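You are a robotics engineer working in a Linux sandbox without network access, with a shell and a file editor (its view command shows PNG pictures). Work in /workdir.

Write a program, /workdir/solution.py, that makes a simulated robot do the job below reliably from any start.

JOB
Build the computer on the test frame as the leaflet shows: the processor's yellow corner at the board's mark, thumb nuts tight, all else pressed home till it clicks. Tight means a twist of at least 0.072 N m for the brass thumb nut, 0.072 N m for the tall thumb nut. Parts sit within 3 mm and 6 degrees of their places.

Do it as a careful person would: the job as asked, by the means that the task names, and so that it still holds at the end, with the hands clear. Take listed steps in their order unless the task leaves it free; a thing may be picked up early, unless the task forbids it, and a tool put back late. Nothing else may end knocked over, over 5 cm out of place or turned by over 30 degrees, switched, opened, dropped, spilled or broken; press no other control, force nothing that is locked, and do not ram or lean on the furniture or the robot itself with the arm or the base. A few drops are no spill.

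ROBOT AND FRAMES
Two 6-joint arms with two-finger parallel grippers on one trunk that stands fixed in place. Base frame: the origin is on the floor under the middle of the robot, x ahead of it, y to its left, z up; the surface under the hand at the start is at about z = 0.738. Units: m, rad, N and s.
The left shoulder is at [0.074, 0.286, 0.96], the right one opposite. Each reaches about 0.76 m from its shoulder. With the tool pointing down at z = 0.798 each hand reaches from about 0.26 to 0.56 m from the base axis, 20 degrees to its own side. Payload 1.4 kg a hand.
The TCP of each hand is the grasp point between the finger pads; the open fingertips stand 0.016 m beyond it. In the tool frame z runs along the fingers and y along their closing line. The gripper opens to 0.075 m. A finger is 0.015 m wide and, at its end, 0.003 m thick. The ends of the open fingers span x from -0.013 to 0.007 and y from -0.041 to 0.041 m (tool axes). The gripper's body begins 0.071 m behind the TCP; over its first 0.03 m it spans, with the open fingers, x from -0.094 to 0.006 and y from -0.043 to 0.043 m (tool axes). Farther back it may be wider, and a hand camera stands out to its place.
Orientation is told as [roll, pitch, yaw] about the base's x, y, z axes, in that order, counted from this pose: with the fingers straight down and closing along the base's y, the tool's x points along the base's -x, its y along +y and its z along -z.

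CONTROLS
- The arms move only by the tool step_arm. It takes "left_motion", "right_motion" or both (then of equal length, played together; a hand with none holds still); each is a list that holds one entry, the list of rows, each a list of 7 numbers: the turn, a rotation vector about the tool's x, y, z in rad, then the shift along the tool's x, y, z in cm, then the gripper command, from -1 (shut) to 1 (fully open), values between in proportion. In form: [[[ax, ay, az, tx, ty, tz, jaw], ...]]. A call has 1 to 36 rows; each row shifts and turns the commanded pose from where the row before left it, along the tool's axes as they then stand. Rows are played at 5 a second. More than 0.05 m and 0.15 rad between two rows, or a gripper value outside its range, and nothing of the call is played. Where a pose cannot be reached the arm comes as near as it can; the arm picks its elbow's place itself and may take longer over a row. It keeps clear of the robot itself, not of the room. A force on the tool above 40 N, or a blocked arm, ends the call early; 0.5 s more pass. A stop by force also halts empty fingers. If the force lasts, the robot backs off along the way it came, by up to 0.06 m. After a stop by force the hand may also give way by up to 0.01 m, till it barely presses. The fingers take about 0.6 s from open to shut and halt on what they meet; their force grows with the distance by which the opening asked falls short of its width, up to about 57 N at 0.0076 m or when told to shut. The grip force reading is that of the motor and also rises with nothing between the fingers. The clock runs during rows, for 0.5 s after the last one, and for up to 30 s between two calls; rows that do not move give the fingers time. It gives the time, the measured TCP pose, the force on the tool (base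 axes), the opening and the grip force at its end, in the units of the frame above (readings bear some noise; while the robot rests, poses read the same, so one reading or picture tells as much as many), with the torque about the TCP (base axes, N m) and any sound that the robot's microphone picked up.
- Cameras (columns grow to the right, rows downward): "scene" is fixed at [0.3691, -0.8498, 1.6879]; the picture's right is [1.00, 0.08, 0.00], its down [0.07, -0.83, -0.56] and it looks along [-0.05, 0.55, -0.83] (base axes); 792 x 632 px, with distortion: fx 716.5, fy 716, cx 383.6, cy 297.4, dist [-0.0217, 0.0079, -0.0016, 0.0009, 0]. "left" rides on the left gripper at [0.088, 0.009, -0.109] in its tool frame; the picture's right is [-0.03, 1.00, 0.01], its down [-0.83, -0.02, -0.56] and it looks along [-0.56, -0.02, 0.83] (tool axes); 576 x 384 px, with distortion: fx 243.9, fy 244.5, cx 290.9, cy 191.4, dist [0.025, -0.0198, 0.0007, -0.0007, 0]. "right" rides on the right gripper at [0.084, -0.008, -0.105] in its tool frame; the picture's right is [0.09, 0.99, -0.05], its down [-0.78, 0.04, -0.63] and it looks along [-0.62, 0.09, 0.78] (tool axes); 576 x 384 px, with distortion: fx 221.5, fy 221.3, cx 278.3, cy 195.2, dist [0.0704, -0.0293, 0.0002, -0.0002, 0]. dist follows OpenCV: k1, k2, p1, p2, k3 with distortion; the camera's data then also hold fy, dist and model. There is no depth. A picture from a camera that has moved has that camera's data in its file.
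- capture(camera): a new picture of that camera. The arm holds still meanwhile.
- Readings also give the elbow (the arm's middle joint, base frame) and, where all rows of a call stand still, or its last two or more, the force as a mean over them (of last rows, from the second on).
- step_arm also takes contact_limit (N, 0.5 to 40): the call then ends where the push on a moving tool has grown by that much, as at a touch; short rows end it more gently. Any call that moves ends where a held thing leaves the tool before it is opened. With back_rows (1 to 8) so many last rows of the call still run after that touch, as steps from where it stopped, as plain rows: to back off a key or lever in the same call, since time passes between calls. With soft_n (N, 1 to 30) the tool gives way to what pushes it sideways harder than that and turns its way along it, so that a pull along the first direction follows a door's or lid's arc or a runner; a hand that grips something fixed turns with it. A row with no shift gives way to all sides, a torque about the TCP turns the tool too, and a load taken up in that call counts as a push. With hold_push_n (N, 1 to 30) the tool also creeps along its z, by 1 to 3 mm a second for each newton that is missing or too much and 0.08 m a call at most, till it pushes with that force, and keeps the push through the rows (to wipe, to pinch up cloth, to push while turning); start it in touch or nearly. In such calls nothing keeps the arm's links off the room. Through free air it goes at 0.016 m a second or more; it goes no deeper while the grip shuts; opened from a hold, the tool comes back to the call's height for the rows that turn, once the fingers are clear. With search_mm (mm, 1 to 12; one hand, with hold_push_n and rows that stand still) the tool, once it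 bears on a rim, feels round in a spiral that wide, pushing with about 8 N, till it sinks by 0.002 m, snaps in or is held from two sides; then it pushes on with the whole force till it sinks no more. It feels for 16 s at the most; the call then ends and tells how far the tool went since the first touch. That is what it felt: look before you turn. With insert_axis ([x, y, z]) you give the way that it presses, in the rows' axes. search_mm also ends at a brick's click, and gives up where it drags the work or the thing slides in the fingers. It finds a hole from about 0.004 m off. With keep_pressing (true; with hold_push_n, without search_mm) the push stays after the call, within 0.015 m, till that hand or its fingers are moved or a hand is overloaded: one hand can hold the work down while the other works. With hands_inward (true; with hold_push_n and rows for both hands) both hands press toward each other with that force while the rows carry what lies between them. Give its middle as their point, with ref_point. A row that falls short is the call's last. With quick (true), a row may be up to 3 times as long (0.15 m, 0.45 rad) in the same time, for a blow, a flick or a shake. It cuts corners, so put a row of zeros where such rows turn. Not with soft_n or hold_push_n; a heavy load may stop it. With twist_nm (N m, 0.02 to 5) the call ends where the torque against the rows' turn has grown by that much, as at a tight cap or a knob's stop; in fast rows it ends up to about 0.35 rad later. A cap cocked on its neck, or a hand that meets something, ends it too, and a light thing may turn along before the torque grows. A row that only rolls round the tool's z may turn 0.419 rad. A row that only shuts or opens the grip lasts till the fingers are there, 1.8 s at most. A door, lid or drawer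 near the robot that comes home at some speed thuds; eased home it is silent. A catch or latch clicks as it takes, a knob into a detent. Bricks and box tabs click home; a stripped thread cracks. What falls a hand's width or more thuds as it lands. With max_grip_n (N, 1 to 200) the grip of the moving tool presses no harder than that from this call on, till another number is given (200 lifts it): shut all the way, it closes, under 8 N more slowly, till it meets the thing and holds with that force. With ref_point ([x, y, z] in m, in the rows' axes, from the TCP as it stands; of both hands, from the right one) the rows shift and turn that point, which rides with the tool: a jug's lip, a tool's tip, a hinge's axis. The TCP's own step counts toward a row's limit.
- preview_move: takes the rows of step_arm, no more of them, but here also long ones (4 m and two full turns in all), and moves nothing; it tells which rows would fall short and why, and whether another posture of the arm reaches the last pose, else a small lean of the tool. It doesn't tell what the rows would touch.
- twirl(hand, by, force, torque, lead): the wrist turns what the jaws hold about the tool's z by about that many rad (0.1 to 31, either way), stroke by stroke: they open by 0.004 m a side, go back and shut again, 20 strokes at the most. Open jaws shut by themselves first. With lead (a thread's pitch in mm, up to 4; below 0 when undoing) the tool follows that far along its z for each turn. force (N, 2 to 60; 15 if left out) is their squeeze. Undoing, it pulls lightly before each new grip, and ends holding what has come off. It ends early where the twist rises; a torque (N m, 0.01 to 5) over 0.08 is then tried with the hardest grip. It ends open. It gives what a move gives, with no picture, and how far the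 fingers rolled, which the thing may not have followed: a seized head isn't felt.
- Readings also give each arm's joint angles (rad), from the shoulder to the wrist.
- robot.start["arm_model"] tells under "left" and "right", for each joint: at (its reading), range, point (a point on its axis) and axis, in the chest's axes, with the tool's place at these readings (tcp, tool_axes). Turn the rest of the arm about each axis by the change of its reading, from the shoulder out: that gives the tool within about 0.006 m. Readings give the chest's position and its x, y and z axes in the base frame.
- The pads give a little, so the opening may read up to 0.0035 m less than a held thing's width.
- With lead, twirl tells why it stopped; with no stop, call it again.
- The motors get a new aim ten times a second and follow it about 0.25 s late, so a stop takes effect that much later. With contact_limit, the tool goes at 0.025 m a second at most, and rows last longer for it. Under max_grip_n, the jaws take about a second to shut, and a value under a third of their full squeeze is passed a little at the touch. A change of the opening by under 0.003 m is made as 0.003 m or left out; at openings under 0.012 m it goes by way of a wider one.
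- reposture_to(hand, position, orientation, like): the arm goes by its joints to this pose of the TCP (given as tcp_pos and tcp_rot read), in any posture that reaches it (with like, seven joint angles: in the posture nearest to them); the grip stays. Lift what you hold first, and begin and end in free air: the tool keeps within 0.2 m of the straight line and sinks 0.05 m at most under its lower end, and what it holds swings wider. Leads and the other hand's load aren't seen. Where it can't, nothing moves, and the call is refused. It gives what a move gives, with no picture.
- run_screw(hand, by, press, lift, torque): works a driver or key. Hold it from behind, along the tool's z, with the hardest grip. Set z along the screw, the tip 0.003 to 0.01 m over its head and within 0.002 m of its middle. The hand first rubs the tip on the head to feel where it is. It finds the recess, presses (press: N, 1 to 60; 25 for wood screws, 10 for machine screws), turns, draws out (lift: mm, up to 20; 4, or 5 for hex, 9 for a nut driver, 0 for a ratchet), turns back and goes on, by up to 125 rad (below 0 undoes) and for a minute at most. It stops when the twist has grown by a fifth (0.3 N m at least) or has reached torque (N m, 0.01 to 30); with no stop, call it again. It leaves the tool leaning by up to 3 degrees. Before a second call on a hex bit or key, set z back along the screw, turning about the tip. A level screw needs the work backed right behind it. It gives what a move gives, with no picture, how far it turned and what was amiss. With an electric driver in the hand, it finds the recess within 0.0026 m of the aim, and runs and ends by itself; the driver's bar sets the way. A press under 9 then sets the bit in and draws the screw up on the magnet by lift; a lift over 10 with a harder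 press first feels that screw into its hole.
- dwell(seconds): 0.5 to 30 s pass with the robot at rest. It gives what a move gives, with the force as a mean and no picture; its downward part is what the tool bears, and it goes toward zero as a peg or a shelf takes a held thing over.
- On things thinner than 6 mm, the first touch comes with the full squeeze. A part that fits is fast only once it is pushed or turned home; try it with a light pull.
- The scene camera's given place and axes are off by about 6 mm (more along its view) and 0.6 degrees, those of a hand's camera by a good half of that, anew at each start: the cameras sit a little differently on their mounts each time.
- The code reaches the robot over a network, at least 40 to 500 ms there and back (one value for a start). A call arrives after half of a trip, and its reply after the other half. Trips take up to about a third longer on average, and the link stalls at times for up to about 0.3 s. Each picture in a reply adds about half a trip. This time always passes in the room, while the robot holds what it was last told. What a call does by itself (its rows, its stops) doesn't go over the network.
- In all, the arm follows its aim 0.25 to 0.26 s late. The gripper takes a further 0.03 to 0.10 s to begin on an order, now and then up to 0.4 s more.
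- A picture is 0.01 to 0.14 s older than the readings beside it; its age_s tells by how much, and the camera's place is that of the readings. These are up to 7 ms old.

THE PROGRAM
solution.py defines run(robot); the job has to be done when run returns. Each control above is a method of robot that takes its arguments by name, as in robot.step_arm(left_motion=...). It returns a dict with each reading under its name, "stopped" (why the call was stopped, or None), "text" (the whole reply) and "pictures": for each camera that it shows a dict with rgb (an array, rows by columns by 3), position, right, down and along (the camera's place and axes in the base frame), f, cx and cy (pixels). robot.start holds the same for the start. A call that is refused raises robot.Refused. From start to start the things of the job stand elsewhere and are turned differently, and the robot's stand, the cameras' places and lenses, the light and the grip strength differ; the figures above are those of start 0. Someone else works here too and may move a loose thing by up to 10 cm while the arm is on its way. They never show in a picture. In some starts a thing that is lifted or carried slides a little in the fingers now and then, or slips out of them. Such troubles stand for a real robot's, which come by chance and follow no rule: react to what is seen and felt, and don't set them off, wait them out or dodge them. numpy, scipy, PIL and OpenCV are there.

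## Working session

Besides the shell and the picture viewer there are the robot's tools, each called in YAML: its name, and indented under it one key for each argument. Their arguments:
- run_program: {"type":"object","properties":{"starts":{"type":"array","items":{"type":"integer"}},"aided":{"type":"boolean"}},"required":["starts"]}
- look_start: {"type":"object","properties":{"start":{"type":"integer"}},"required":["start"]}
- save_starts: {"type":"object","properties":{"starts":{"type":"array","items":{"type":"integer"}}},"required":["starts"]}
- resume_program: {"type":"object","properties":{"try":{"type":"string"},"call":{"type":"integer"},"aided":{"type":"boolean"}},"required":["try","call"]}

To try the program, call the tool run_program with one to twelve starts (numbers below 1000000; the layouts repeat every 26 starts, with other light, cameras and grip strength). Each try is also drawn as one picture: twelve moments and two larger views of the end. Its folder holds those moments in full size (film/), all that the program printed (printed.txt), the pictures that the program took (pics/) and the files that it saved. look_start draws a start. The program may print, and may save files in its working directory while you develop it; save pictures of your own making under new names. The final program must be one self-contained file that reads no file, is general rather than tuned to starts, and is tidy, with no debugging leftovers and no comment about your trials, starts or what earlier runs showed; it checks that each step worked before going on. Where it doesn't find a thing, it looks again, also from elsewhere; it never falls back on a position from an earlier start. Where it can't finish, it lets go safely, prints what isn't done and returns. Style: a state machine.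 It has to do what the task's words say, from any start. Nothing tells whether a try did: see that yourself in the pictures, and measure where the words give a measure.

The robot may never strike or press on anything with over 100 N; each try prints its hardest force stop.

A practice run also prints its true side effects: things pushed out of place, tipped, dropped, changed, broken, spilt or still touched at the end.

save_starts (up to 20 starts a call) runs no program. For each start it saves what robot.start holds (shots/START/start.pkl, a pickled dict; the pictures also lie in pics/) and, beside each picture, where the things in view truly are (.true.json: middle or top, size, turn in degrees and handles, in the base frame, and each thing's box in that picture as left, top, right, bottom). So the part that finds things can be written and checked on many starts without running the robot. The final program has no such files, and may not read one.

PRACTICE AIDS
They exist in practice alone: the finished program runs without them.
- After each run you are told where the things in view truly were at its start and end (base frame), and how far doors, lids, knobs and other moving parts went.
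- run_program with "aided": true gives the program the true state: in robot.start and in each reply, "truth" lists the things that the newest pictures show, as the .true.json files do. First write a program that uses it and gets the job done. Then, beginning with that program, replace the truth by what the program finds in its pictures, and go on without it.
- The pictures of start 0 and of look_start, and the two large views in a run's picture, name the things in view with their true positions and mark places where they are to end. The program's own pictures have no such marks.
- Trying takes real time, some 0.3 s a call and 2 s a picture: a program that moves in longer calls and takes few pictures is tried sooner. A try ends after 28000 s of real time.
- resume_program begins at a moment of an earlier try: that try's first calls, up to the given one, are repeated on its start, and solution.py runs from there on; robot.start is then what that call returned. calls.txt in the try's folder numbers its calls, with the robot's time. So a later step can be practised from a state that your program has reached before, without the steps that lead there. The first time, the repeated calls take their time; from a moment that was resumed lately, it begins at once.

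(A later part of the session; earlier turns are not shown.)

```bash
cd /workdir && cat src/j_transfer.py
```

```text
# ---------------------------------------------------------------------------------------------
# Choosing hand and grasp, and where to set a part down when one grasp cannot do it all
# ---------------------------------------------------------------------------------------------

STAND_OFF, ARMS_LENGTH, LEG_COST = 0.035, 0.07, 2.5
ORIENTATIONS = Rotation.from_quat(np.random.default_rng(0).normal(size=(1500, 4))).as_matrix()
SLIDES = np.array([shift(distance * way[:3, 0]) @ turn(2, angle * DEG) for distance in (0, 0.018, 0.034, 0.06, 0.09, 0.12, 0.16)
                   for way in yaws(12 if distance else 1) for angle in (0, -10, 10, -20, 20, -35, 35, -50, 50)])


def backed_off(poses, distance=STAND_OFF):
    """Where a hand comes from to take hold, and goes to after letting go: back along the fingers, and up."""
    return shift(distance * unit(UP - poses[..., :3, 2])) @ poses


def gape(world, grasp, skew=0.0):
    """How far the jaws open to pass over a part that is skewed against them by some angle."""
    return min(round(grasp.width * world.size / np.cos(skew) + 0.022 * np.tan(skew) + 0.009, 3), FULL_OPENING)


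class Leg:
    """What one hand does with a part. It takes the part turned some way round, with the hand off the grasp by a
    misfit. It brings the part to a station, to a meeting with the other hand's grasp, or some way round to its seat.
    With no grasp, it draws the part to a station from the pose `touch`."""

    def __init__(self, arm, grasp, turned=UPRIGHT, misfit=UPRIGHT):
        self.arm, self.grasp, self.turned, self.misfit = arm, grasp, turned, misfit
        self.station = self.meeting = self.taker = self.way = self.touch = None


class Grips:
    """The cost of holding a part with each arm and grasp, for any poses of the part."""

    def __init__(self, world, thing, grasps=None):
        self.world, self.thing, self.grasps = world, thing, grasps or thing.kind.grasps
        self.tools = np.array([grasp.tool(world.size) for grasp in self.grasps])
        if isinstance(thing.parent, Arm):
            self.tools[self.grasps.index(thing.grasp)] = inverse(thing.pose.T)
        self.clutter = Clutter.around(world, but=[thing])
        own = np.array([[grasp.cost + thing.failures[arm.hand, grasp] for grasp in self.grasps] for arm in world.arms])
        self.own = self.by_clearance(self.tools[None], own[None], Clutter(-np.inf, [(np.eye(4), thing.shape.blocks)]))[0]

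    def by_reach(self, hands):
        """Costs by pose, arm and grasp, of hand poses given by pose and grasp."""
        lean, slant = angle_from_up(-hands[..., :3, 2]), abs(hands[..., 2, 1])
        costs = np.stack([np.where((lean < 1.2) & (slant < 0.65), lean ** 2 + 4 * slant, np.inf)] * 2, 1) + self.own
        for a, arm in enumerate(self.world.arms):
            for height in (0, 0.025):
                p, g = np.nonzero(np.isfinite(costs[:, a]))
                room = arm.room(raised(hands[p, g], height))
                costs[p, a, g] += np.where(room > 0.03, 5 * np.maximum(0.25 - room, 0), np.inf)
        return costs

    def by_clearance(self, hands, costs, clutter, skew=0.0):
        """These costs, raised where the hand comes close to clutter."""
        costs, openings = costs.copy(), np.array([gape(self.world, grasp, skew) for grasp in self.grasps])
        for (a, arm), opening in itertools.product(enumerate(self.world.arms), np.unique(openings)):
            balls = hand_balls(arm, opening)
            balls[:, 3] += 0.03 * np.maximum(-balls[:, 2], 0)
            pairs = np.argwhere(np.isfinite(costs[:, a]) & (openings == opening))
            for p, g in (batch.T for batch in np.array_split(pairs, len(pairs) // 1000 + 1)):
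                gap = clutter.gap(hands[p, g], balls, 0.002)
                if clutter is self.clutter:
                    gap = np.minimum(gap, clutter.gap(backed_off(hands[p, g], 0.02), balls, 0.002))
                costs[p, a, g] += np.where(gap > -0.001, 400 * (0.002 - gap), np.inf)
        return costs

    def at(self, T):
        """Costs by arm and grasp of holding the part in a pose, and the ways round that cost least."""
        hands = (T @ self.thing.kind.turns)[:, None] @ self.tools
        costs = self.by_clearance(hands, self.by_reach(hands), self.clutter)
        return costs.min(0), self.thing.kind.turns[costs.argmin(0)]

    def taking(self):
        """Like at(), for the part as it lies, with the misfits that the closing jaws put right."""
        hands = (self.thing.T @ self.thing.kind.turns)[:, None] @ self.tools
        bites = shift(np.array([grasp.bite for grasp in self.grasps]))
        pivots, wide = shift((hands @ bites)[..., :3, 3]), np.array([grasp.width > 0.025 for grasp in self.grasps])
        best, turned, misfits = np.full(self.own.shape, np.inf), *np.zeros((2, *self.own.shape, 4, 4))
        if isinstance(self.thing.parent, Arm):
            best[self.world.arms.index(self.thing.parent), self.grasps.index(self.thing.grasp)] = 0
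            return best, turned + UPRIGHT, misfits + UPRIGHT
        for skew, side in itertools.product(np.arange(0, 36 if self.thing.parent is self.world.table else 1, 7) * DEG, (1, -1)):
            skewed = pivots @ turn(2, side * skew) @ inverse(pivots) @ hands
            costs = self.by_reach(skewed) + 12 * skew + np.where(wide & (skew > 0.3), np.inf, 0)
            costs = self.by_clearance(skewed, np.where(costs < best, costs, np.inf), self.clutter, skew)
            better, way = costs.min(0) < best, costs.argmin(0)
            best[better], turned[better] = costs.min(0)[better], self.thing.kind.turns[way][better]
            misfits[better] = (inverse(hands) @ skewed)[way, np.arange(len(wide))][better]
        return best, turned, misfits


def free_spots(world, thing, shunned=()):
    """Places on the table with room for a part, spread out, the roomiest first. shunned: circles to keep out of."""
    spots = np.array(list(itertools.product(np.arange(0.2, 0.66, 0.02), np.arange(-0.6, 0.61, 0.02), [world.level + 0.01])))
    clutter, chart = Clutter.around(world, but=[thing]), world.chart
    clutter.level = -np.inf
    room = np.minimum(clutter.gap(shift(spots), np.zeros((1, 4)), 0.2), chart.to_edge[chart.cells(spots)])
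    for middle, radius in shunned:
        room = np.minimum(room, norm(spots[:, :2] - middle[:2]) - radius)
    room = np.minimum(room - thing.shape.radius, 0.06) - 0.02 * norm(spots[:, :2] - (0.36, 0))
    chosen = []
    for spot in spots[np.argsort(-room)[:(room > 0.012).sum()]]:
        if all(norm(spot - other) > 0.03 + 0.15 * norm(spot[:2] - (0.36, 0)) for other in chosen):
            chosen.append(spot)
    return np.array(chosen[:16]).reshape(-1, 3)


def stations(world, thing, shunned=()):
    """Poses in which a part may be set down on the table."""
    shape, poses = thing.shape, []
    for spot, rest in itertools.product(free_spots(world, thing, shunned), thing.kind.rests[list(thing.kind.stable)]):
        height = world.level - ((shape.corners - shape.middle) @ rest[2, :3]).min()
        ways = yaws(12)[:max(12 // len(thing.kind.turns), 1) if rest[2, 2] > 0.9 else 12]
        poses += list(shift((*spot[:2], height)) @ ways @ rest @ shift(-shape.middle))
    return poses


@functools.cache
def passing_costs(world, kind):
    """Costs, by the left hand's grasp and the right hand's, of passing a part from one to the other."""
    tools = np.array([grasp.tool(world.size) for grasp in kind.grasps])
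    openings = np.array([gape(world, grasp) for grasp in kind.grasps])
    facing = tools[:, :3, 2] @ tools[:, :3, 2].T
    gaps = np.zeros_like(facing)
    for left, right in itertools.product(np.unique(openings), repeat=2):
        blocks, balls = np.vstack([Shape(finger_solids(left)).blocks, HAND_BLOCKS[1:]]), hand_balls(world.arms[1], right)
        balls[:, 3] += 0.15 * np.maximum(-balls[:, 2], 0)
        for g in np.flatnonzero(openings == left):
            others = (openings == right) & (facing[g] < 0.6)
            gaps[g, others] = Clutter(-np.inf, [(tools[g], blocks)]).gap(tools[others], balls, 0.012)
    return np.where(gaps > 0.003, LEG_COST + 150 * (0.012 - gaps) + (facing + 0.2) ** 2, np.inf)


def meeting(world, thing, grasps):
    """A pose in the air in which both hands can hold a part, the left and the right with these grasps."""
    places = [(x, y, world.level + z) for x in (0.3, 0.37) for y in (-0.1, 0, 0.1) for z in (0.16, 0.21)]
    poses = (shift(places)[:, None] @ pose(ORIENTATIONS, np.zeros((len(ORIENTATIONS), 3))) @ shift(-thing.shape.middle)).reshape(-1, 4, 4)
    costs, clutter = np.zeros(len(poses)), Clutter.around(world, but=[thing])
    for arm, grasp in zip(world.arms, grasps):
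        hands = poses @ grasp.tool(world.size)
        room = np.minimum(arm.room(hands), arm.room(hands @ shift((0, 0, -ARMS_LENGTH))))
        costs += np.where(room > 0.15, 4 * np.maximum(0.5 - room, 0), np.inf) + (1 + (hands @ arm.mount.T)[:, 2, 2]) ** 2
    for k in np.argsort(costs)[:min(np.isfinite(costs).sum(), 40)]:
        if all(clutter.gap(poses[k] @ grasp.tool(world.size) @ shift([(0, 0, 0), (0, 0, -ARMS_LENGTH)]), hand_balls(arm, 0.03)).min() > 0.025
               for arm, grasp in zip(world.arms, grasps)):
            return poses[k], costs[k]
    return None, np.inf


class Route:
    """The cheapest way to bring a part to a pose. Where circles are shunned, it first goes to a station outside them.

    A hold is an arm with a grasp, numbered arm by arm. The hold changes at stations on the table or from hand to
    hand; each such change is checked in full only once it is part of the cheapest way."""

    def __init__(self, world, thing, goal, shunned=()):
        self.world, self.thing, self.shunned, self.grips = world, thing, shunned, Grips(world, thing)
        self.taking, self.turned, self.misfits = self.grips.taking()
        self.ending, self.ways = self.grips.at(goal)
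        steepness = np.array([max(abs(grasp.lean) - 0.7, 0) for grasp in self.grips.grasps])
        self.count, self.ending = len(steepness), 1.5 * self.ending + 20 * thing.kind.clicks * steepness ** 2
        if isinstance(thing.parent, Arm) and thing.failures[thing.parent.hand, thing.grasp] >= 2:
            self.ending[self.taking == 0] += 4 * LEG_COST
        roundabout = shunned or not (self.taking + self.ending).min() < self.taking.min() + self.ending.min() + LEG_COST
        self.places = stations(world, thing, shunned) if roundabout else []
        turns = thing.kind.turns[::len(thing.kind.turns) // 12 or 1]
        self.holding = np.array([self.grips.by_reach((T @ turns)[:, None] @ self.grips.tools).min(0).ravel() for T in self.places]
                                + [np.full(2 * self.count, np.inf)])
        self.passing = np.full((2 * self.count, 2 * self.count), np.inf)
        if roundabout and thing.kind.handed:
            costs = passing_costs(world, thing.kind) + (self.grips.own[0][:, None] + self.grips.own[1]) / 4
            self.passing[:self.count, self.count:], self.passing[self.count:, :self.count] = costs, costs.T
        self.station_ways, self.meetings = {}, {}

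    def cheapest(self):
        """The holds of the cheapest way, each with the station at which it ends, if at any."""
        onward, choices = self.ending.ravel(), []
        for legs_before in (3, 2, 1, 0):
            leaving = self.holding + onward
            options = self.holding + leaving.min(1)[:, None] + LEG_COST
            if legs_before or not self.shunned:
                options = np.vstack([options, self.passing + onward[:, None], self.ending.ravel()])
            onward = options.min(0)
            choices.insert(0, (options.argmin(0), leaving.argmin(1)))
        hold, way = (self.taking.ravel() + onward).argmin(), []
        self.cost = self.taking.ravel()[hold] + onward[hold]
        for chosen, leavers in choices if np.isfinite(self.cost) else ():
            station = chosen[hold] if chosen[hold] < len(self.holding) else None
            way.append((hold, station))
            hold = chosen[hold] - len(self.holding) if station is None else leavers[station]
            if hold == 2 * self.count:
                return way
        return way + [(hold, None)] if way else []

    def checked(self, way):
        """Whether all changes of hold on a way have been checked. If not, the first that was not is checked now."""
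        for (hold, station), (after, _) in zip(way, way[1:] + [(None, None)]):
            if station is not None and station not in self.station_ways:
                costs, ways = self.grips.at(self.places[station])
                self.holding[station], self.station_ways[station] = costs.ravel(), ways.reshape(-1, 4, 4)
                return False
            if station is None and after is not None and (hold, after) not in self.meetings:
                T, cost = meeting(self.world, self.thing, [self.grips.grasps[k % self.count] for k in sorted((hold, after))])
                self.meetings[hold, after] = self.meetings[after, hold] = T
                self.passing[[hold, after], [after, hold]] += max(cost - 1.5, 0) / 2
                return False
        return True

    def first_leg(self):
        way = self.cheapest()
        while not self.checked(way):
            way = self.cheapest()
        if not way:
            return None
        (hold, station), grasps = way[0], self.grips.grasps
        a, g = divmod(hold, self.count)
        self.thing.note = '%.1f ' % self.cost + ''.join('LR'[k // self.count] + '%.0f' % (grasps[k % self.count].lean / DEG) + str((grasps[k % self.count].point * 1e3).round().astype(int).tolist()).replace(' ', '') + ('=' if s is None else '_') for k, s in way) + ('~%.0f' % (norm(to_twist(self.misfits[a, g])[:3]) / DEG)).replace('~0', '')  #DBG
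        leg = Leg(self.world.arms[a], grasps[g], self.turned[a, g], self.misfits[a, g])
        if station is not None:
            leg.station = self.places[station] @ self.station_ways[station][hold]
        elif len(way) > 1:
            leg.meeting, leg.taker = self.meetings[hold, way[1][0]], grasps[way[1][0] % self.count]
        else:
            leg.way = self.ways[a, g]
        return leg


def astray(home, T):
    """How far pose(s) of a thing are from where it first stood, as a share of what may remain at the end."""
    moved = to_twist(inverse(home) @ T)
    return np.maximum(norm(moved[..., :3]) / (30 * DEG), norm(moved[..., 3:]) / 0.05)


def clear_slides(world, thing, poses):
    """Whether a thing, with all that it carries, can slide to each of some poses; and the clutter that stays behind."""
    load = [one for one in world.known() if thing in one.chain()]
    clutter, chart = Clutter.around(world, but=load), world.chart
    widest = max(load, key=lambda one: one.shape.radius)
    points = apply(inverse(thing.T) @ widest.T, part_balls(widest.shape)[:, :3])
    balls, beside = np.c_[points, np.zeros(len(points))], Clutter(-np.inf, clutter.groups, chart)
    least = min(0.012, beside.gap(thing.T, balls) - 0.001)
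    inside = chart.to_edge[chart.cells(poses[:, :3, 3])] >= min(widest.shape.radius, chart.to_edge[chart.cells(thing.T[:3, 3])])
    return np.array([ok and beside.gap(straight(thing.T, T, 0.02), balls).min() > least for ok, T in zip(inside, poses)]), clutter


def sliding(world, thing, riders=(), leeway=0.75):
    """The leg that slides a thing to where parts that ride on it, each given with its pose, are best within reach.
    None if it stands well enough."""
    home = thing.T if thing.home is None else min(thing.home @ thing.lookalikes, key=lambda T: -np.trace(inverse(T) @ thing.T))
    poses = np.array([thing.T, *home @ SLIDES])
    far = astray(home, poses)
    costs = np.where(far < leeway, far + 1.5 * (far > 0.75), np.inf)
    for rider, T in riders:
        grips, some = Grips(world, rider), np.isfinite(costs)
        hands = (poses[some] @ inverse(thing.T) @ T)[:, None] @ rider.kind.turns[::len(rider.kind.turns) // 12 or 1]
        costs[some] += 2 * grips.by_reach(hands.reshape(-1, 1, 4, 4) @ grips.tools).reshape(some.sum(), -1).min(1)
        costs += 40 * np.maximum(remoteness(poses @ inverse(thing.T) @ T) - 0.54, 0) * (rider.kind in NUTS)
    order = np.argsort(costs)[:min((costs < costs[0] - 1).sum(), 250)]
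    if not len(order):
        return None
    grips, (clear, clutter) = Grips(world, thing), clear_slides(world, thing, poses[order])
    taking, hands = grips.at(thing.T)[0], poses[order, None] @ grips.tools
    totals = grips.by_clearance(hands, grips.by_reach(hands) + taking + np.where(clear, 2 * costs[order], np.inf)[:, None, None], clutter)
    if not np.isfinite(totals.min()):
        return None
    k, a, g = np.unravel_index(totals.argmin(), totals.shape)
    leg = Leg(world.arms[a], grips.grasps[g])
    leg.station = poses[order[k]]
    trace('slide', 'LR'[a], grips.grasps[g].lean / DEG, grips.grasps[g].width * 1e3, to_twist(inverse(thing.T) @ leg.station)[2:5] * (57, 1e3, 1e3), costs[0], costs[order[k]], taking[a, g])  #DBG
    return leg


def dragging(world, thing):
    """The leg in which shut fingertips, set behind a part or a ledge of it, draw it nearer. None if there is none."""
    arm = min(world.arms, key=lambda arm: norm(thing.middle - SHOULDER[arm.hand]))
    back, grips, balls = inward(arm, shift(thing.middle)), Grips(world, thing), hand_balls(arm, 0)
    leans = turn(1, -np.array([40, 50, 56]) * DEG)[:, None] @ turn(2, np.array([-90, 90]) * DEG)
    tips = (turn(2, np.arctan2(-back[1], -back[0])) @ leans @ DOWN @ shift(-END * MM * UP)).reshape(-1, 4, 4)
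    behind, heights = np.arange(-0.01, min(thing.shape.radius, 0.04) + 0.025, 0.003), world.level + np.arange(0.001, 0.04, 0.0015)
    part, best, best_merit = Clutter(world.level, [(thing.T, thing.shape.blocks)]), None, -np.inf
    for way in turn(2, np.arange(-75, 76, 15) * DEG)[:, :3, :3] @ back:
        moves = shift(np.outer((0.025, 0.05, 0.075), way))
        clear = clear_slides(world, thing, moves @ thing.T)[0]
        if not clear.any():
            continue
        move = moves[clear][-1]
        gain = 40 * move[:3, 3] @ back - 0.3 * min(grips.at(move @ thing.T)[0].min(), 7)
        for tip in tips:
            hands = shift((thing.middle * (1, 1, 0) - np.outer(behind, way))[:, None] + np.outer(heights, UP)) @ tip
            hands = hands[np.arange(len(behind)), (part.gap(hands, balls, 0.001) > 0).argmax(1)]
            ledges = np.maximum.accumulate(hands[:, 2, 3]) - hands[:, 2, 3]
            passage = shift(np.outer((0, 0.5, 1), move[:3, 3]))[:, None] @ raised(hands, 0.002)
            usable = (arm.room(passage).min(0) > 0.02) & (grips.clutter.gap(passage, balls).min(0) > 0.002)
            merits = np.where(usable, gain + 500 * np.minimum(ledges, 0.008) - 20 * behind + tip[2, 2] ** 2, -np.inf)
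            if merits.max() > best_merit:
                best, best_merit = Leg(arm, None), merits.max()
                best.station, best.touch = move @ thing.T, hands[merits.argmax()]
                best.note = move[:2, 3] * 1e3, behind[merits.argmax()] * 1e3, ledges[merits.argmax()] * 1e3, angle_from_up(-tip[:3, 2]) / DEG, arm.room(best.touch) * 1e3  #DBG
    trace('drag', *best.note if best else ())  #DBG
    return best
```

```bash
cd /workdir && cat src/k_finding.py && cat dev/run.py
```

```text
# ---------------------------------------------------------------------------------------------
# Finding the parts and the free table
# ---------------------------------------------------------------------------------------------

class Sighting:
    """A place in a view that looks like a part of some kind, lying in the pose `rest`."""

    def __init__(self, world, view, kind, rest, wobble):
        self.view, self.rest, self.wobble = view, rest, wobble
        shape, others, eye = kind.shape.scaled(world.size), world.bodies(view), inverse(view.arm.camera().T)
        self.place, step = apply(rest, shape.middle[None])[0], shape.radius / MM / 8 + 1
        self.extent = np.cov(apply(rest, shape.corners).T)
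        doubt = play(rest, shift(self.place), (2 + wobble, 2 + wobble, 6), (step, step, 4))
        pixels = step * MM * view.focal[0] / norm((eye @ rest)[:3, 3])
        self.fit = Fit(view, shape, eye @ rest, doubt, others, [reach for reach in (20, 10, 5) if reach < 2.5 * pixels] + [3, 2])
        self.colour = colour_match(view, shape, self.fit.pose, others) if self.fit.quality > 0.3 else 0
        self.score = self.fit.quality * self.colour * min(self.fit.length / 50, 1) ** 0.5


def spot(world, view, things, strayed):
    """The likeliest sightings of parts of one kind. One that has strayed may lie in any way, off its holder,
    or askew on top of other things."""
    def resting(level, rests, bases):
        open_pixels = view.uncovered(world.bodies(view, bases))
        ground = view.wooden(view.features) | (open_pixels > view.uncovered(world.bodies(view)))
        return likely_poses(view, view.arm.camera().T, kind, world.size, rests, level, open_pixels, ground)

    kind, count = things[0].kind, len(things) + 1
    for thing in things:
        if thing.hint is not None and apply(thing.hint, thing.shape.corners)[:, 2].min() > world.level + 0.015:
            yield Sighting(world, view, kind, thing.hint, 8)
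    holders, all_rests = world.of_kind(TRAY, CARRIER), range(len(kind.rests))
    for perch, rests in ({kind.perch: range(kind.usual_rests)} | ({0.0: all_rests} if strayed else {})).items():
        for rest in itertools.islice(resting(world.level + perch * world.size, rests, holders), count * len(rests)):
            yield Sighting(world, view, kind, rest, kind.wobble)
    for base in (one for one in world.known() if strayed and one.kind.deck and one.shape.radius > kind.shape.radius):
        poses = resting(base.T[2, 3] + base.kind.deck * world.size, all_rests, [base])
        above = (rest for rest in poses if (abs(apply(inverse(base.T) @ rest, kind.shape.middle[None])) < base.shape.high)[0, :2].all())
        for rest in itertools.islice(above, len(all_rests)):
            yield Sighting(world, view, kind, rest, 10)


def strongest_group(world, sightings):
    """The sightings that agree on the likeliest pose, the best first; their weight; and those of other places."""
    places, extents = np.array([s.place for s in sightings]), np.array([s.extent.ravel() for s in sightings])
    doubts = np.array([np.trace(world.belief.covariance(world.seen_from(s.view, world.belief.certain(s.rest)).J)[3:, 3:])
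                       for s in sightings])
    together = norm(places[:, None] - places) < 0.008 + 2 * np.sqrt(doubts[:, None] + doubts)
    alike = together & (norm(extents[:, None] - extents) < 0.5 * norm(extents)) & (abs(places[:, None, 2] - places[:, 2]) < 0.003)
    weights = alike @ np.array([sighting.score ** 2 for sighting in sightings])
    group = sorted(itertools.compress(sightings, alike[weights.argmax()]), key=lambda sighting: -sighting.score)
    return group, np.sqrt(weights.max()), list(itertools.compress(sightings, ~together[weights.argmax()]))


def adopt(world, thing, group):
    """Take a group of sightings for a thing. Yields views with fits that agree on the thing's axes."""
    thing.attach(world.table, world.table.placed() @ (inverse(world.table.T) @ group[0].rest))
    tilt = thing.wobble = group[0].wobble
    thing.pose.loosen(thing.play(shift(thing.middle), (tilt, tilt, 20), (60, 60, 0.4 + tilt / 5)))
    thing.evidence[:] = 0
    labels = (thing.lookalikes[:, None] @ thing.kind.turns).reshape(-1, 4, 4)
    for sighting in group:
        view, angles = sighting.view, norm(to_twist(inverse(thing.T) @ sighting.rest @ labels)[:, :3])
        fit = Fit(view, thing.shape, sighting.fit.pose @ labels[angles.argmin()], thing.play(shift(thing.middle), 2, 4),
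                  world.bodies(view, [thing]))
        if angles.min() < 0.4 and fit.quality > 0.35:
            yield view, thing, fit


def confirm(world, thing, views):
    """Views with fits that bear a newly found thing out; none if most views deny it."""
    seen, denials = [], 0
    for view in views:
        doubt, others = thing.play(shift(thing.middle), 1.5, 3), world.bodies(view, [thing])
        fit = Fit(view, thing.shape, inverse(view.arm.camera().T) @ thing.T, doubt, others)
        if fit.length > 15 and fit.quality > 0.4:
            seen.append((view, thing, world.tell_apart(view, thing, fit, doubt, others)))
        denials += fit.length > 40 and fit.quality < 0.25
    return seen if len(seen) > denials else []


def discover(world, views, wanted, strayed=False):
    """Look in pictures for those of some things that are missing, and learn the arms' errors on the way."""
    def measure():
        for view, thing, fit in fits:
            seen = world.seen_from(view, thing.placed())
            fit.resize(thing.shape)
            J, miss, information = world.reading(seen, fit)
            yield J, miss, blunted(information, play(seen.T, np.eye(4), 0.2, 1))

    missing = {kind: [thing for thing in wanted if thing.kind is kind and not thing.parent] for kind in KIT}
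    spotted = {kind: [sighting for view in views for sighting in spot(world, view, things, strayed) if sighting.score > 0.1]
               for kind, things in missing.items() if things}
    fits, found = [], []
    for kind, sightings in spotted.items():
        for thing in missing[kind]:
            group, weight, sightings = strongest_group(world, sightings) if sightings else ([], 0, [])
            thing.weight = weight  #DBG
            if weight > 0.2:
                found.append(thing)
                fits += adopt(world, thing, group)
        kind.next = strongest_group(world, sightings)[1] if sightings else 0  #DBG
    world.belief.adjust(measure)
    fits = []
    for thing in found:
        confirmed = confirm(world, thing, views)
        fits += confirmed
        thing.parent = thing.parent if confirmed else None
    world.belief.P = world.belief.adjust(measure)
    for thing in found:
        if thing.kind is PROCESSOR and thing.parent and thing.T[2, 3] > world.level + 0.006:
            world.of_kind(CARRIER)[0].attach(world.table, thing.placed() @ world.sized((0, 0, -11.2)))
    lodge(world, world.of_kind(TRAY)[0])


def lodge(world, tray):
    """Parts that stand on the slotted stand move with it. One in its outer slot tells which way round it is."""
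    for thing in world.of_kind(MEMORY, STICK):
        if tray.found and thing.parent is world.table and angle_from_up(thing.T[:3, 2]) < 0.3:
            place = (inverse(tray.T) @ thing.T)[:3, 3]
            if (abs(place[:2]) < tray.shape.high[:2]).all():
                thing.attach(tray, covariance=spread((1.5, 0.1, 1), (2, 2, 0.1)), seated=True)
                if thing.kind is MEMORY and abs(place[1]) > 0.031:
                    tray.relabel(tray.lookalikes[int(place[1] < 0)])
                    tray.evidence[1] = -300


class Chart:
    """Map of the table top: how far each place is from its edge, and from anything large that is not a part."""

    CELL, CORNER, SHAPE = 0.01, np.array([-0.2, -1.1]), (160, 220)

    def __init__(self, world, views):
        places = np.argwhere(np.ones(self.SHAPE)) * self.CELL + self.CORNER
        looks, votes = np.zeros((2, *self.SHAPE))
        for view in views:
            seen = apply(inverse(view.arm.camera().T), np.c_[places, np.full(len(places), world.level)])
            cells = view.cells(view.project(seen).reshape(*self.SHAPE, 2))
            shown = view.uncovered(world.bodies(view))[cells]
            looks += shown
            votes += shown * view.wooden(view.features[cells])
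        wood = np.uint8(votes > 0.3 * looks)
        _, pieces, sizes, _ = cv2.connectedComponentsWithStats(cv2.erode(wood, np.ones((3, 3))))
        largest = np.argwhere(pieces == 1 + sizes[1:, cv2.CC_STAT_AREA].argmax())
        parts = np.transpose(self.cells(np.array([thing.middle for thing in world.known()])))
        top = cv2.fillConvexPoly(np.zeros_like(wood), cv2.convexHull(np.int32(np.vstack([largest, parts])[:, ::-1])), 1)
        strange = cv2.morphologyEx(top * (1 - wood) * (looks > 0), cv2.MORPH_OPEN, cv2.getStructuringElement(cv2.MORPH_ELLIPSE, (7, 7)))
        strange = cv2.dilate(strange, np.ones((5, 5))) * (1 - wood) * (looks > 0)
        self.to_edge, self.to_strange = ((cv2.distanceTransform(mask, cv2.DIST_L2, 5) - 0.5) * self.CELL for mask in (top, 1 - strange))

    def cells(self, points):
        whole = np.clip((points[..., :2] - self.CORNER) / self.CELL + 0.5, 0, np.array(self.SHAPE) - 1).astype(int)
        return whole[..., 0], whole[..., 1]
"""runs the state machine with logs, overlays and checkpoints"""
import sys; sys.path[:0]=['/workdir/dev','/workdir/tools']
from h import *
import glob,json
class Proxy:
    def __init__(s,r,n=0): s.r=r; s.n=n; s.start=r.start; s.Refused=r.Refused; s.clock=r.start['clock']; s.truth=[]; s.peak=0
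    def __getattr__(s,k):
        def f(**kw):
            s.n+=1; rep=getattr(s.r,k)(**kw); s.clock=rep.get('clock',s.clock)
            if k=='capture': s.truth=rep.get('truth',[]); print(s.n,json.dumps([[t['name'],t['centre'],t.get('yaw'),t.get('tilt')] for t in s.truth]),file=open('truth.txt','a'))
            else:
                x=[l[:200] for l in rep['text'].split('\n') if l and not l.startswith(('left_','right_','clock','chest','left joints','right joints','stops so far'))]
                if x: print('   !!',s.n,x)
            return rep
        return f
def trace(*a): print('  ',*[x.round(1) if isinstance(x,np.ndarray) else '%.1f'%x if isinstance(x,float) else x for x in a],flush=True)
core.trace=trace; P=None
real_look,real_track=World.look,World.track
def look(w,arm):
    v=real_look(w,arm); v.n=P.n; return v
def track(w,v,t,*a,**k):
    r=real_track(w,v,t,*a,**k)
    v.log=getattr(v,'log',[])+[f'{t.kind.name[:5]}'+(' -' if r is None else f'{"" if r else " NO"} q{w.last[0].quality*100:.0f} s{w.last[1]:.0f}')]; w.view=v; return r
real_inspect=core.inspect
def logged(w,arm,things):
    v=w.view; print(f'     #{v.n}',arm.hand[0],'; '.join(v.log),flush=True)
    cv2.imwrite(f'o{v.n:03d}.jpg',draw(w,v,[t for t in things if t.found]))
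def inspect(w,arm,*things):
    r=real_inspect(w,arm,*things); logged(w,arm,things); return r
core.logged=logged
World.look,World.track,core.inspect=look,track,inspect
real_take=Arm.take
def take_(a,rep):
    real_take(a,rep)
    if hasattr(a,'command') and P: c=joints_for(a.hand,a.command)[0]; i=lambda v:' '.join('%d'%x for x in (v*1e3).round()); print(P.n,a.hand[0],'q',i(a.q),'| lag',i(c-a.q),'| bias',i(a.bias),'| op %.1f F'%(a.opening*1e3),*rep[a.hand+'_force'],file=open('moves.txt','a'))
Arm.take=take_
class Pk(pickle.Pickler):
    def persistent_id(s,o):
        if isinstance(o,Kind): return ('k',o.name)
        if isinstance(o,Grasp): return next(('g',k.name,(k.grasps+k.presses).index(o)) for k in KIT if o in k.grasps+k.presses)
        if isinstance(o,Proxy): return ('r',)
        if isinstance(o,(View,Fit)): return ('n',)
class Un(pickle.Unpickler):
    def persistent_load(s,p):
        if p[0]=='r': return P
        if p[0]=='n': return None
        k=next(k for k in KIT if k.name==p[1]); return k if p[0]=='k' else (k.grasps+k.presses)[p[2]]
DEFAULTS=dict(wobble=.5,calls=0,synced=-99,balked=[],seated=False,hint=None,stopped=False,home=None,wound=0,weight=0.,load_middle=np.zeros(3))
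def restore(path): return Un(open(path,'rb')).load()
def drive(robot,hook=None,verbose=True):
    global P
    P=Proxy(robot); t0=time.time()
    if type(robot).__name__=='Mock' and hasattr(robot,'ck_'):
        b,state=restore(robot.ck_); robot.w=b.world
        for a in b.world.arms: robot.T[a.hand]=a.command
        for o in b.world.things+b.world.arms+b.seats+[b]:
            for k,v in DEFAULTS.items(): o.__dict__.setdefault(k,v)
    elif robot.start['clock']>1:
        c=robot.start['clock']; q=robot.start['left_joint angles']+robot.start['right_joint angles']; best=None
        for f in glob.glob('/workdir/runs/*/ck.txt'):
            for l in open(f):
                n,ck,*qq=map(float,l.split()); d=abs(np.array(qq)-q).max()*100+abs(ck-c)*.02
                if best is None or d<best[0]: best=d,f.replace('ck.txt',f'ck{int(n)}.pkl'),int(n)
        print('resume',best); b,state=restore(best[1]); P.n=best[2]
        for o in b.world.things+b.world.arms+b.seats+[b]:
            for k,v in DEFAULTS.items(): o.__dict__.setdefault(k,v)
    else: b,state=Builder(P),State.SURVEY
    try:
        while state is not State.DONE:
            for a in b.world.arms: a.reply={k:v for k,v in a.reply.items() if k!='pictures'}
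            if not os.path.exists(f'ck{P.n}.pkl') and (robot.start['clock']<=1 or P.n>best[2]):
                Pk(open(f'ck{P.n}.pkl','wb')).dump((b,state))
                print(P.n,P.clock,*np.concatenate([np.insert(a.q*JOINT_SIGNS[a.hand]+JOINT_ZEROS,2,0) for a in b.world.arms]).round(4),file=open('ck.txt','a'))
            if hook: state=hook(b,state) or state
            if state is State.DONE: break
            print(f'@{P.n} t{P.clock:.0f} real{time.time()-t0:.0f} {state.name}',b.thing.kind.name if b.thing and state is not State.CHOOSE else '',getattr(b.thing,'note','') if state is State.TAKE else '',flush=True)
            was=state; state=b.step(state)
            if was is State.FIND and b.thing.parent: print('   found',(b.thing.middle*1e3).round(),'up',b.thing.T[2,:3].round(1),'w%.2f c%.0f'%(b.thing.weight,b.thing.certainty))
            if was is State.SURVEY: print('   scale %.3f'%b.world.size,'missing',[t.kind.name for t in b.world.things if not t.parent])
    except Exception: traceback.print_exc(file=sys.stdout)
    print(f'END @{P.n} t{P.clock:.0f} real{time.time()-t0:.0f}','\n'*2500)
def layout_of(robot):
    from truth import truth
    c=lambda T:np.array([t['centre'][:2] for t in T if t['name']=='test frame']).ravel()
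    return min(range(26),key=lambda n:abs(c(truth(n))-c(robot.start['truth'])).sum())
def plan_hook(only=None,stop=(),loose=(),limit=7):
    """only: numbers of the seats to do; loose: seats whose nuts are not tightened"""
    def hook(b,state):
        if state is State.SURVEY and only is not None:
            for k,s in enumerate(b.seats[:max(only)]): s.done|=k not in only
        if only is not None and b.seats[max(only)].done and max(only)<15: return State.DONE
        if state is State.TIGHTEN and b.seats.index(b.seat) in loose: b.seat.tight=True; b.seat.wound=12; return State.CHECK
        if state in stop or b.seat.setbacks>=limit and state is not State.RECOVER: return State.DONE
    return hook
```

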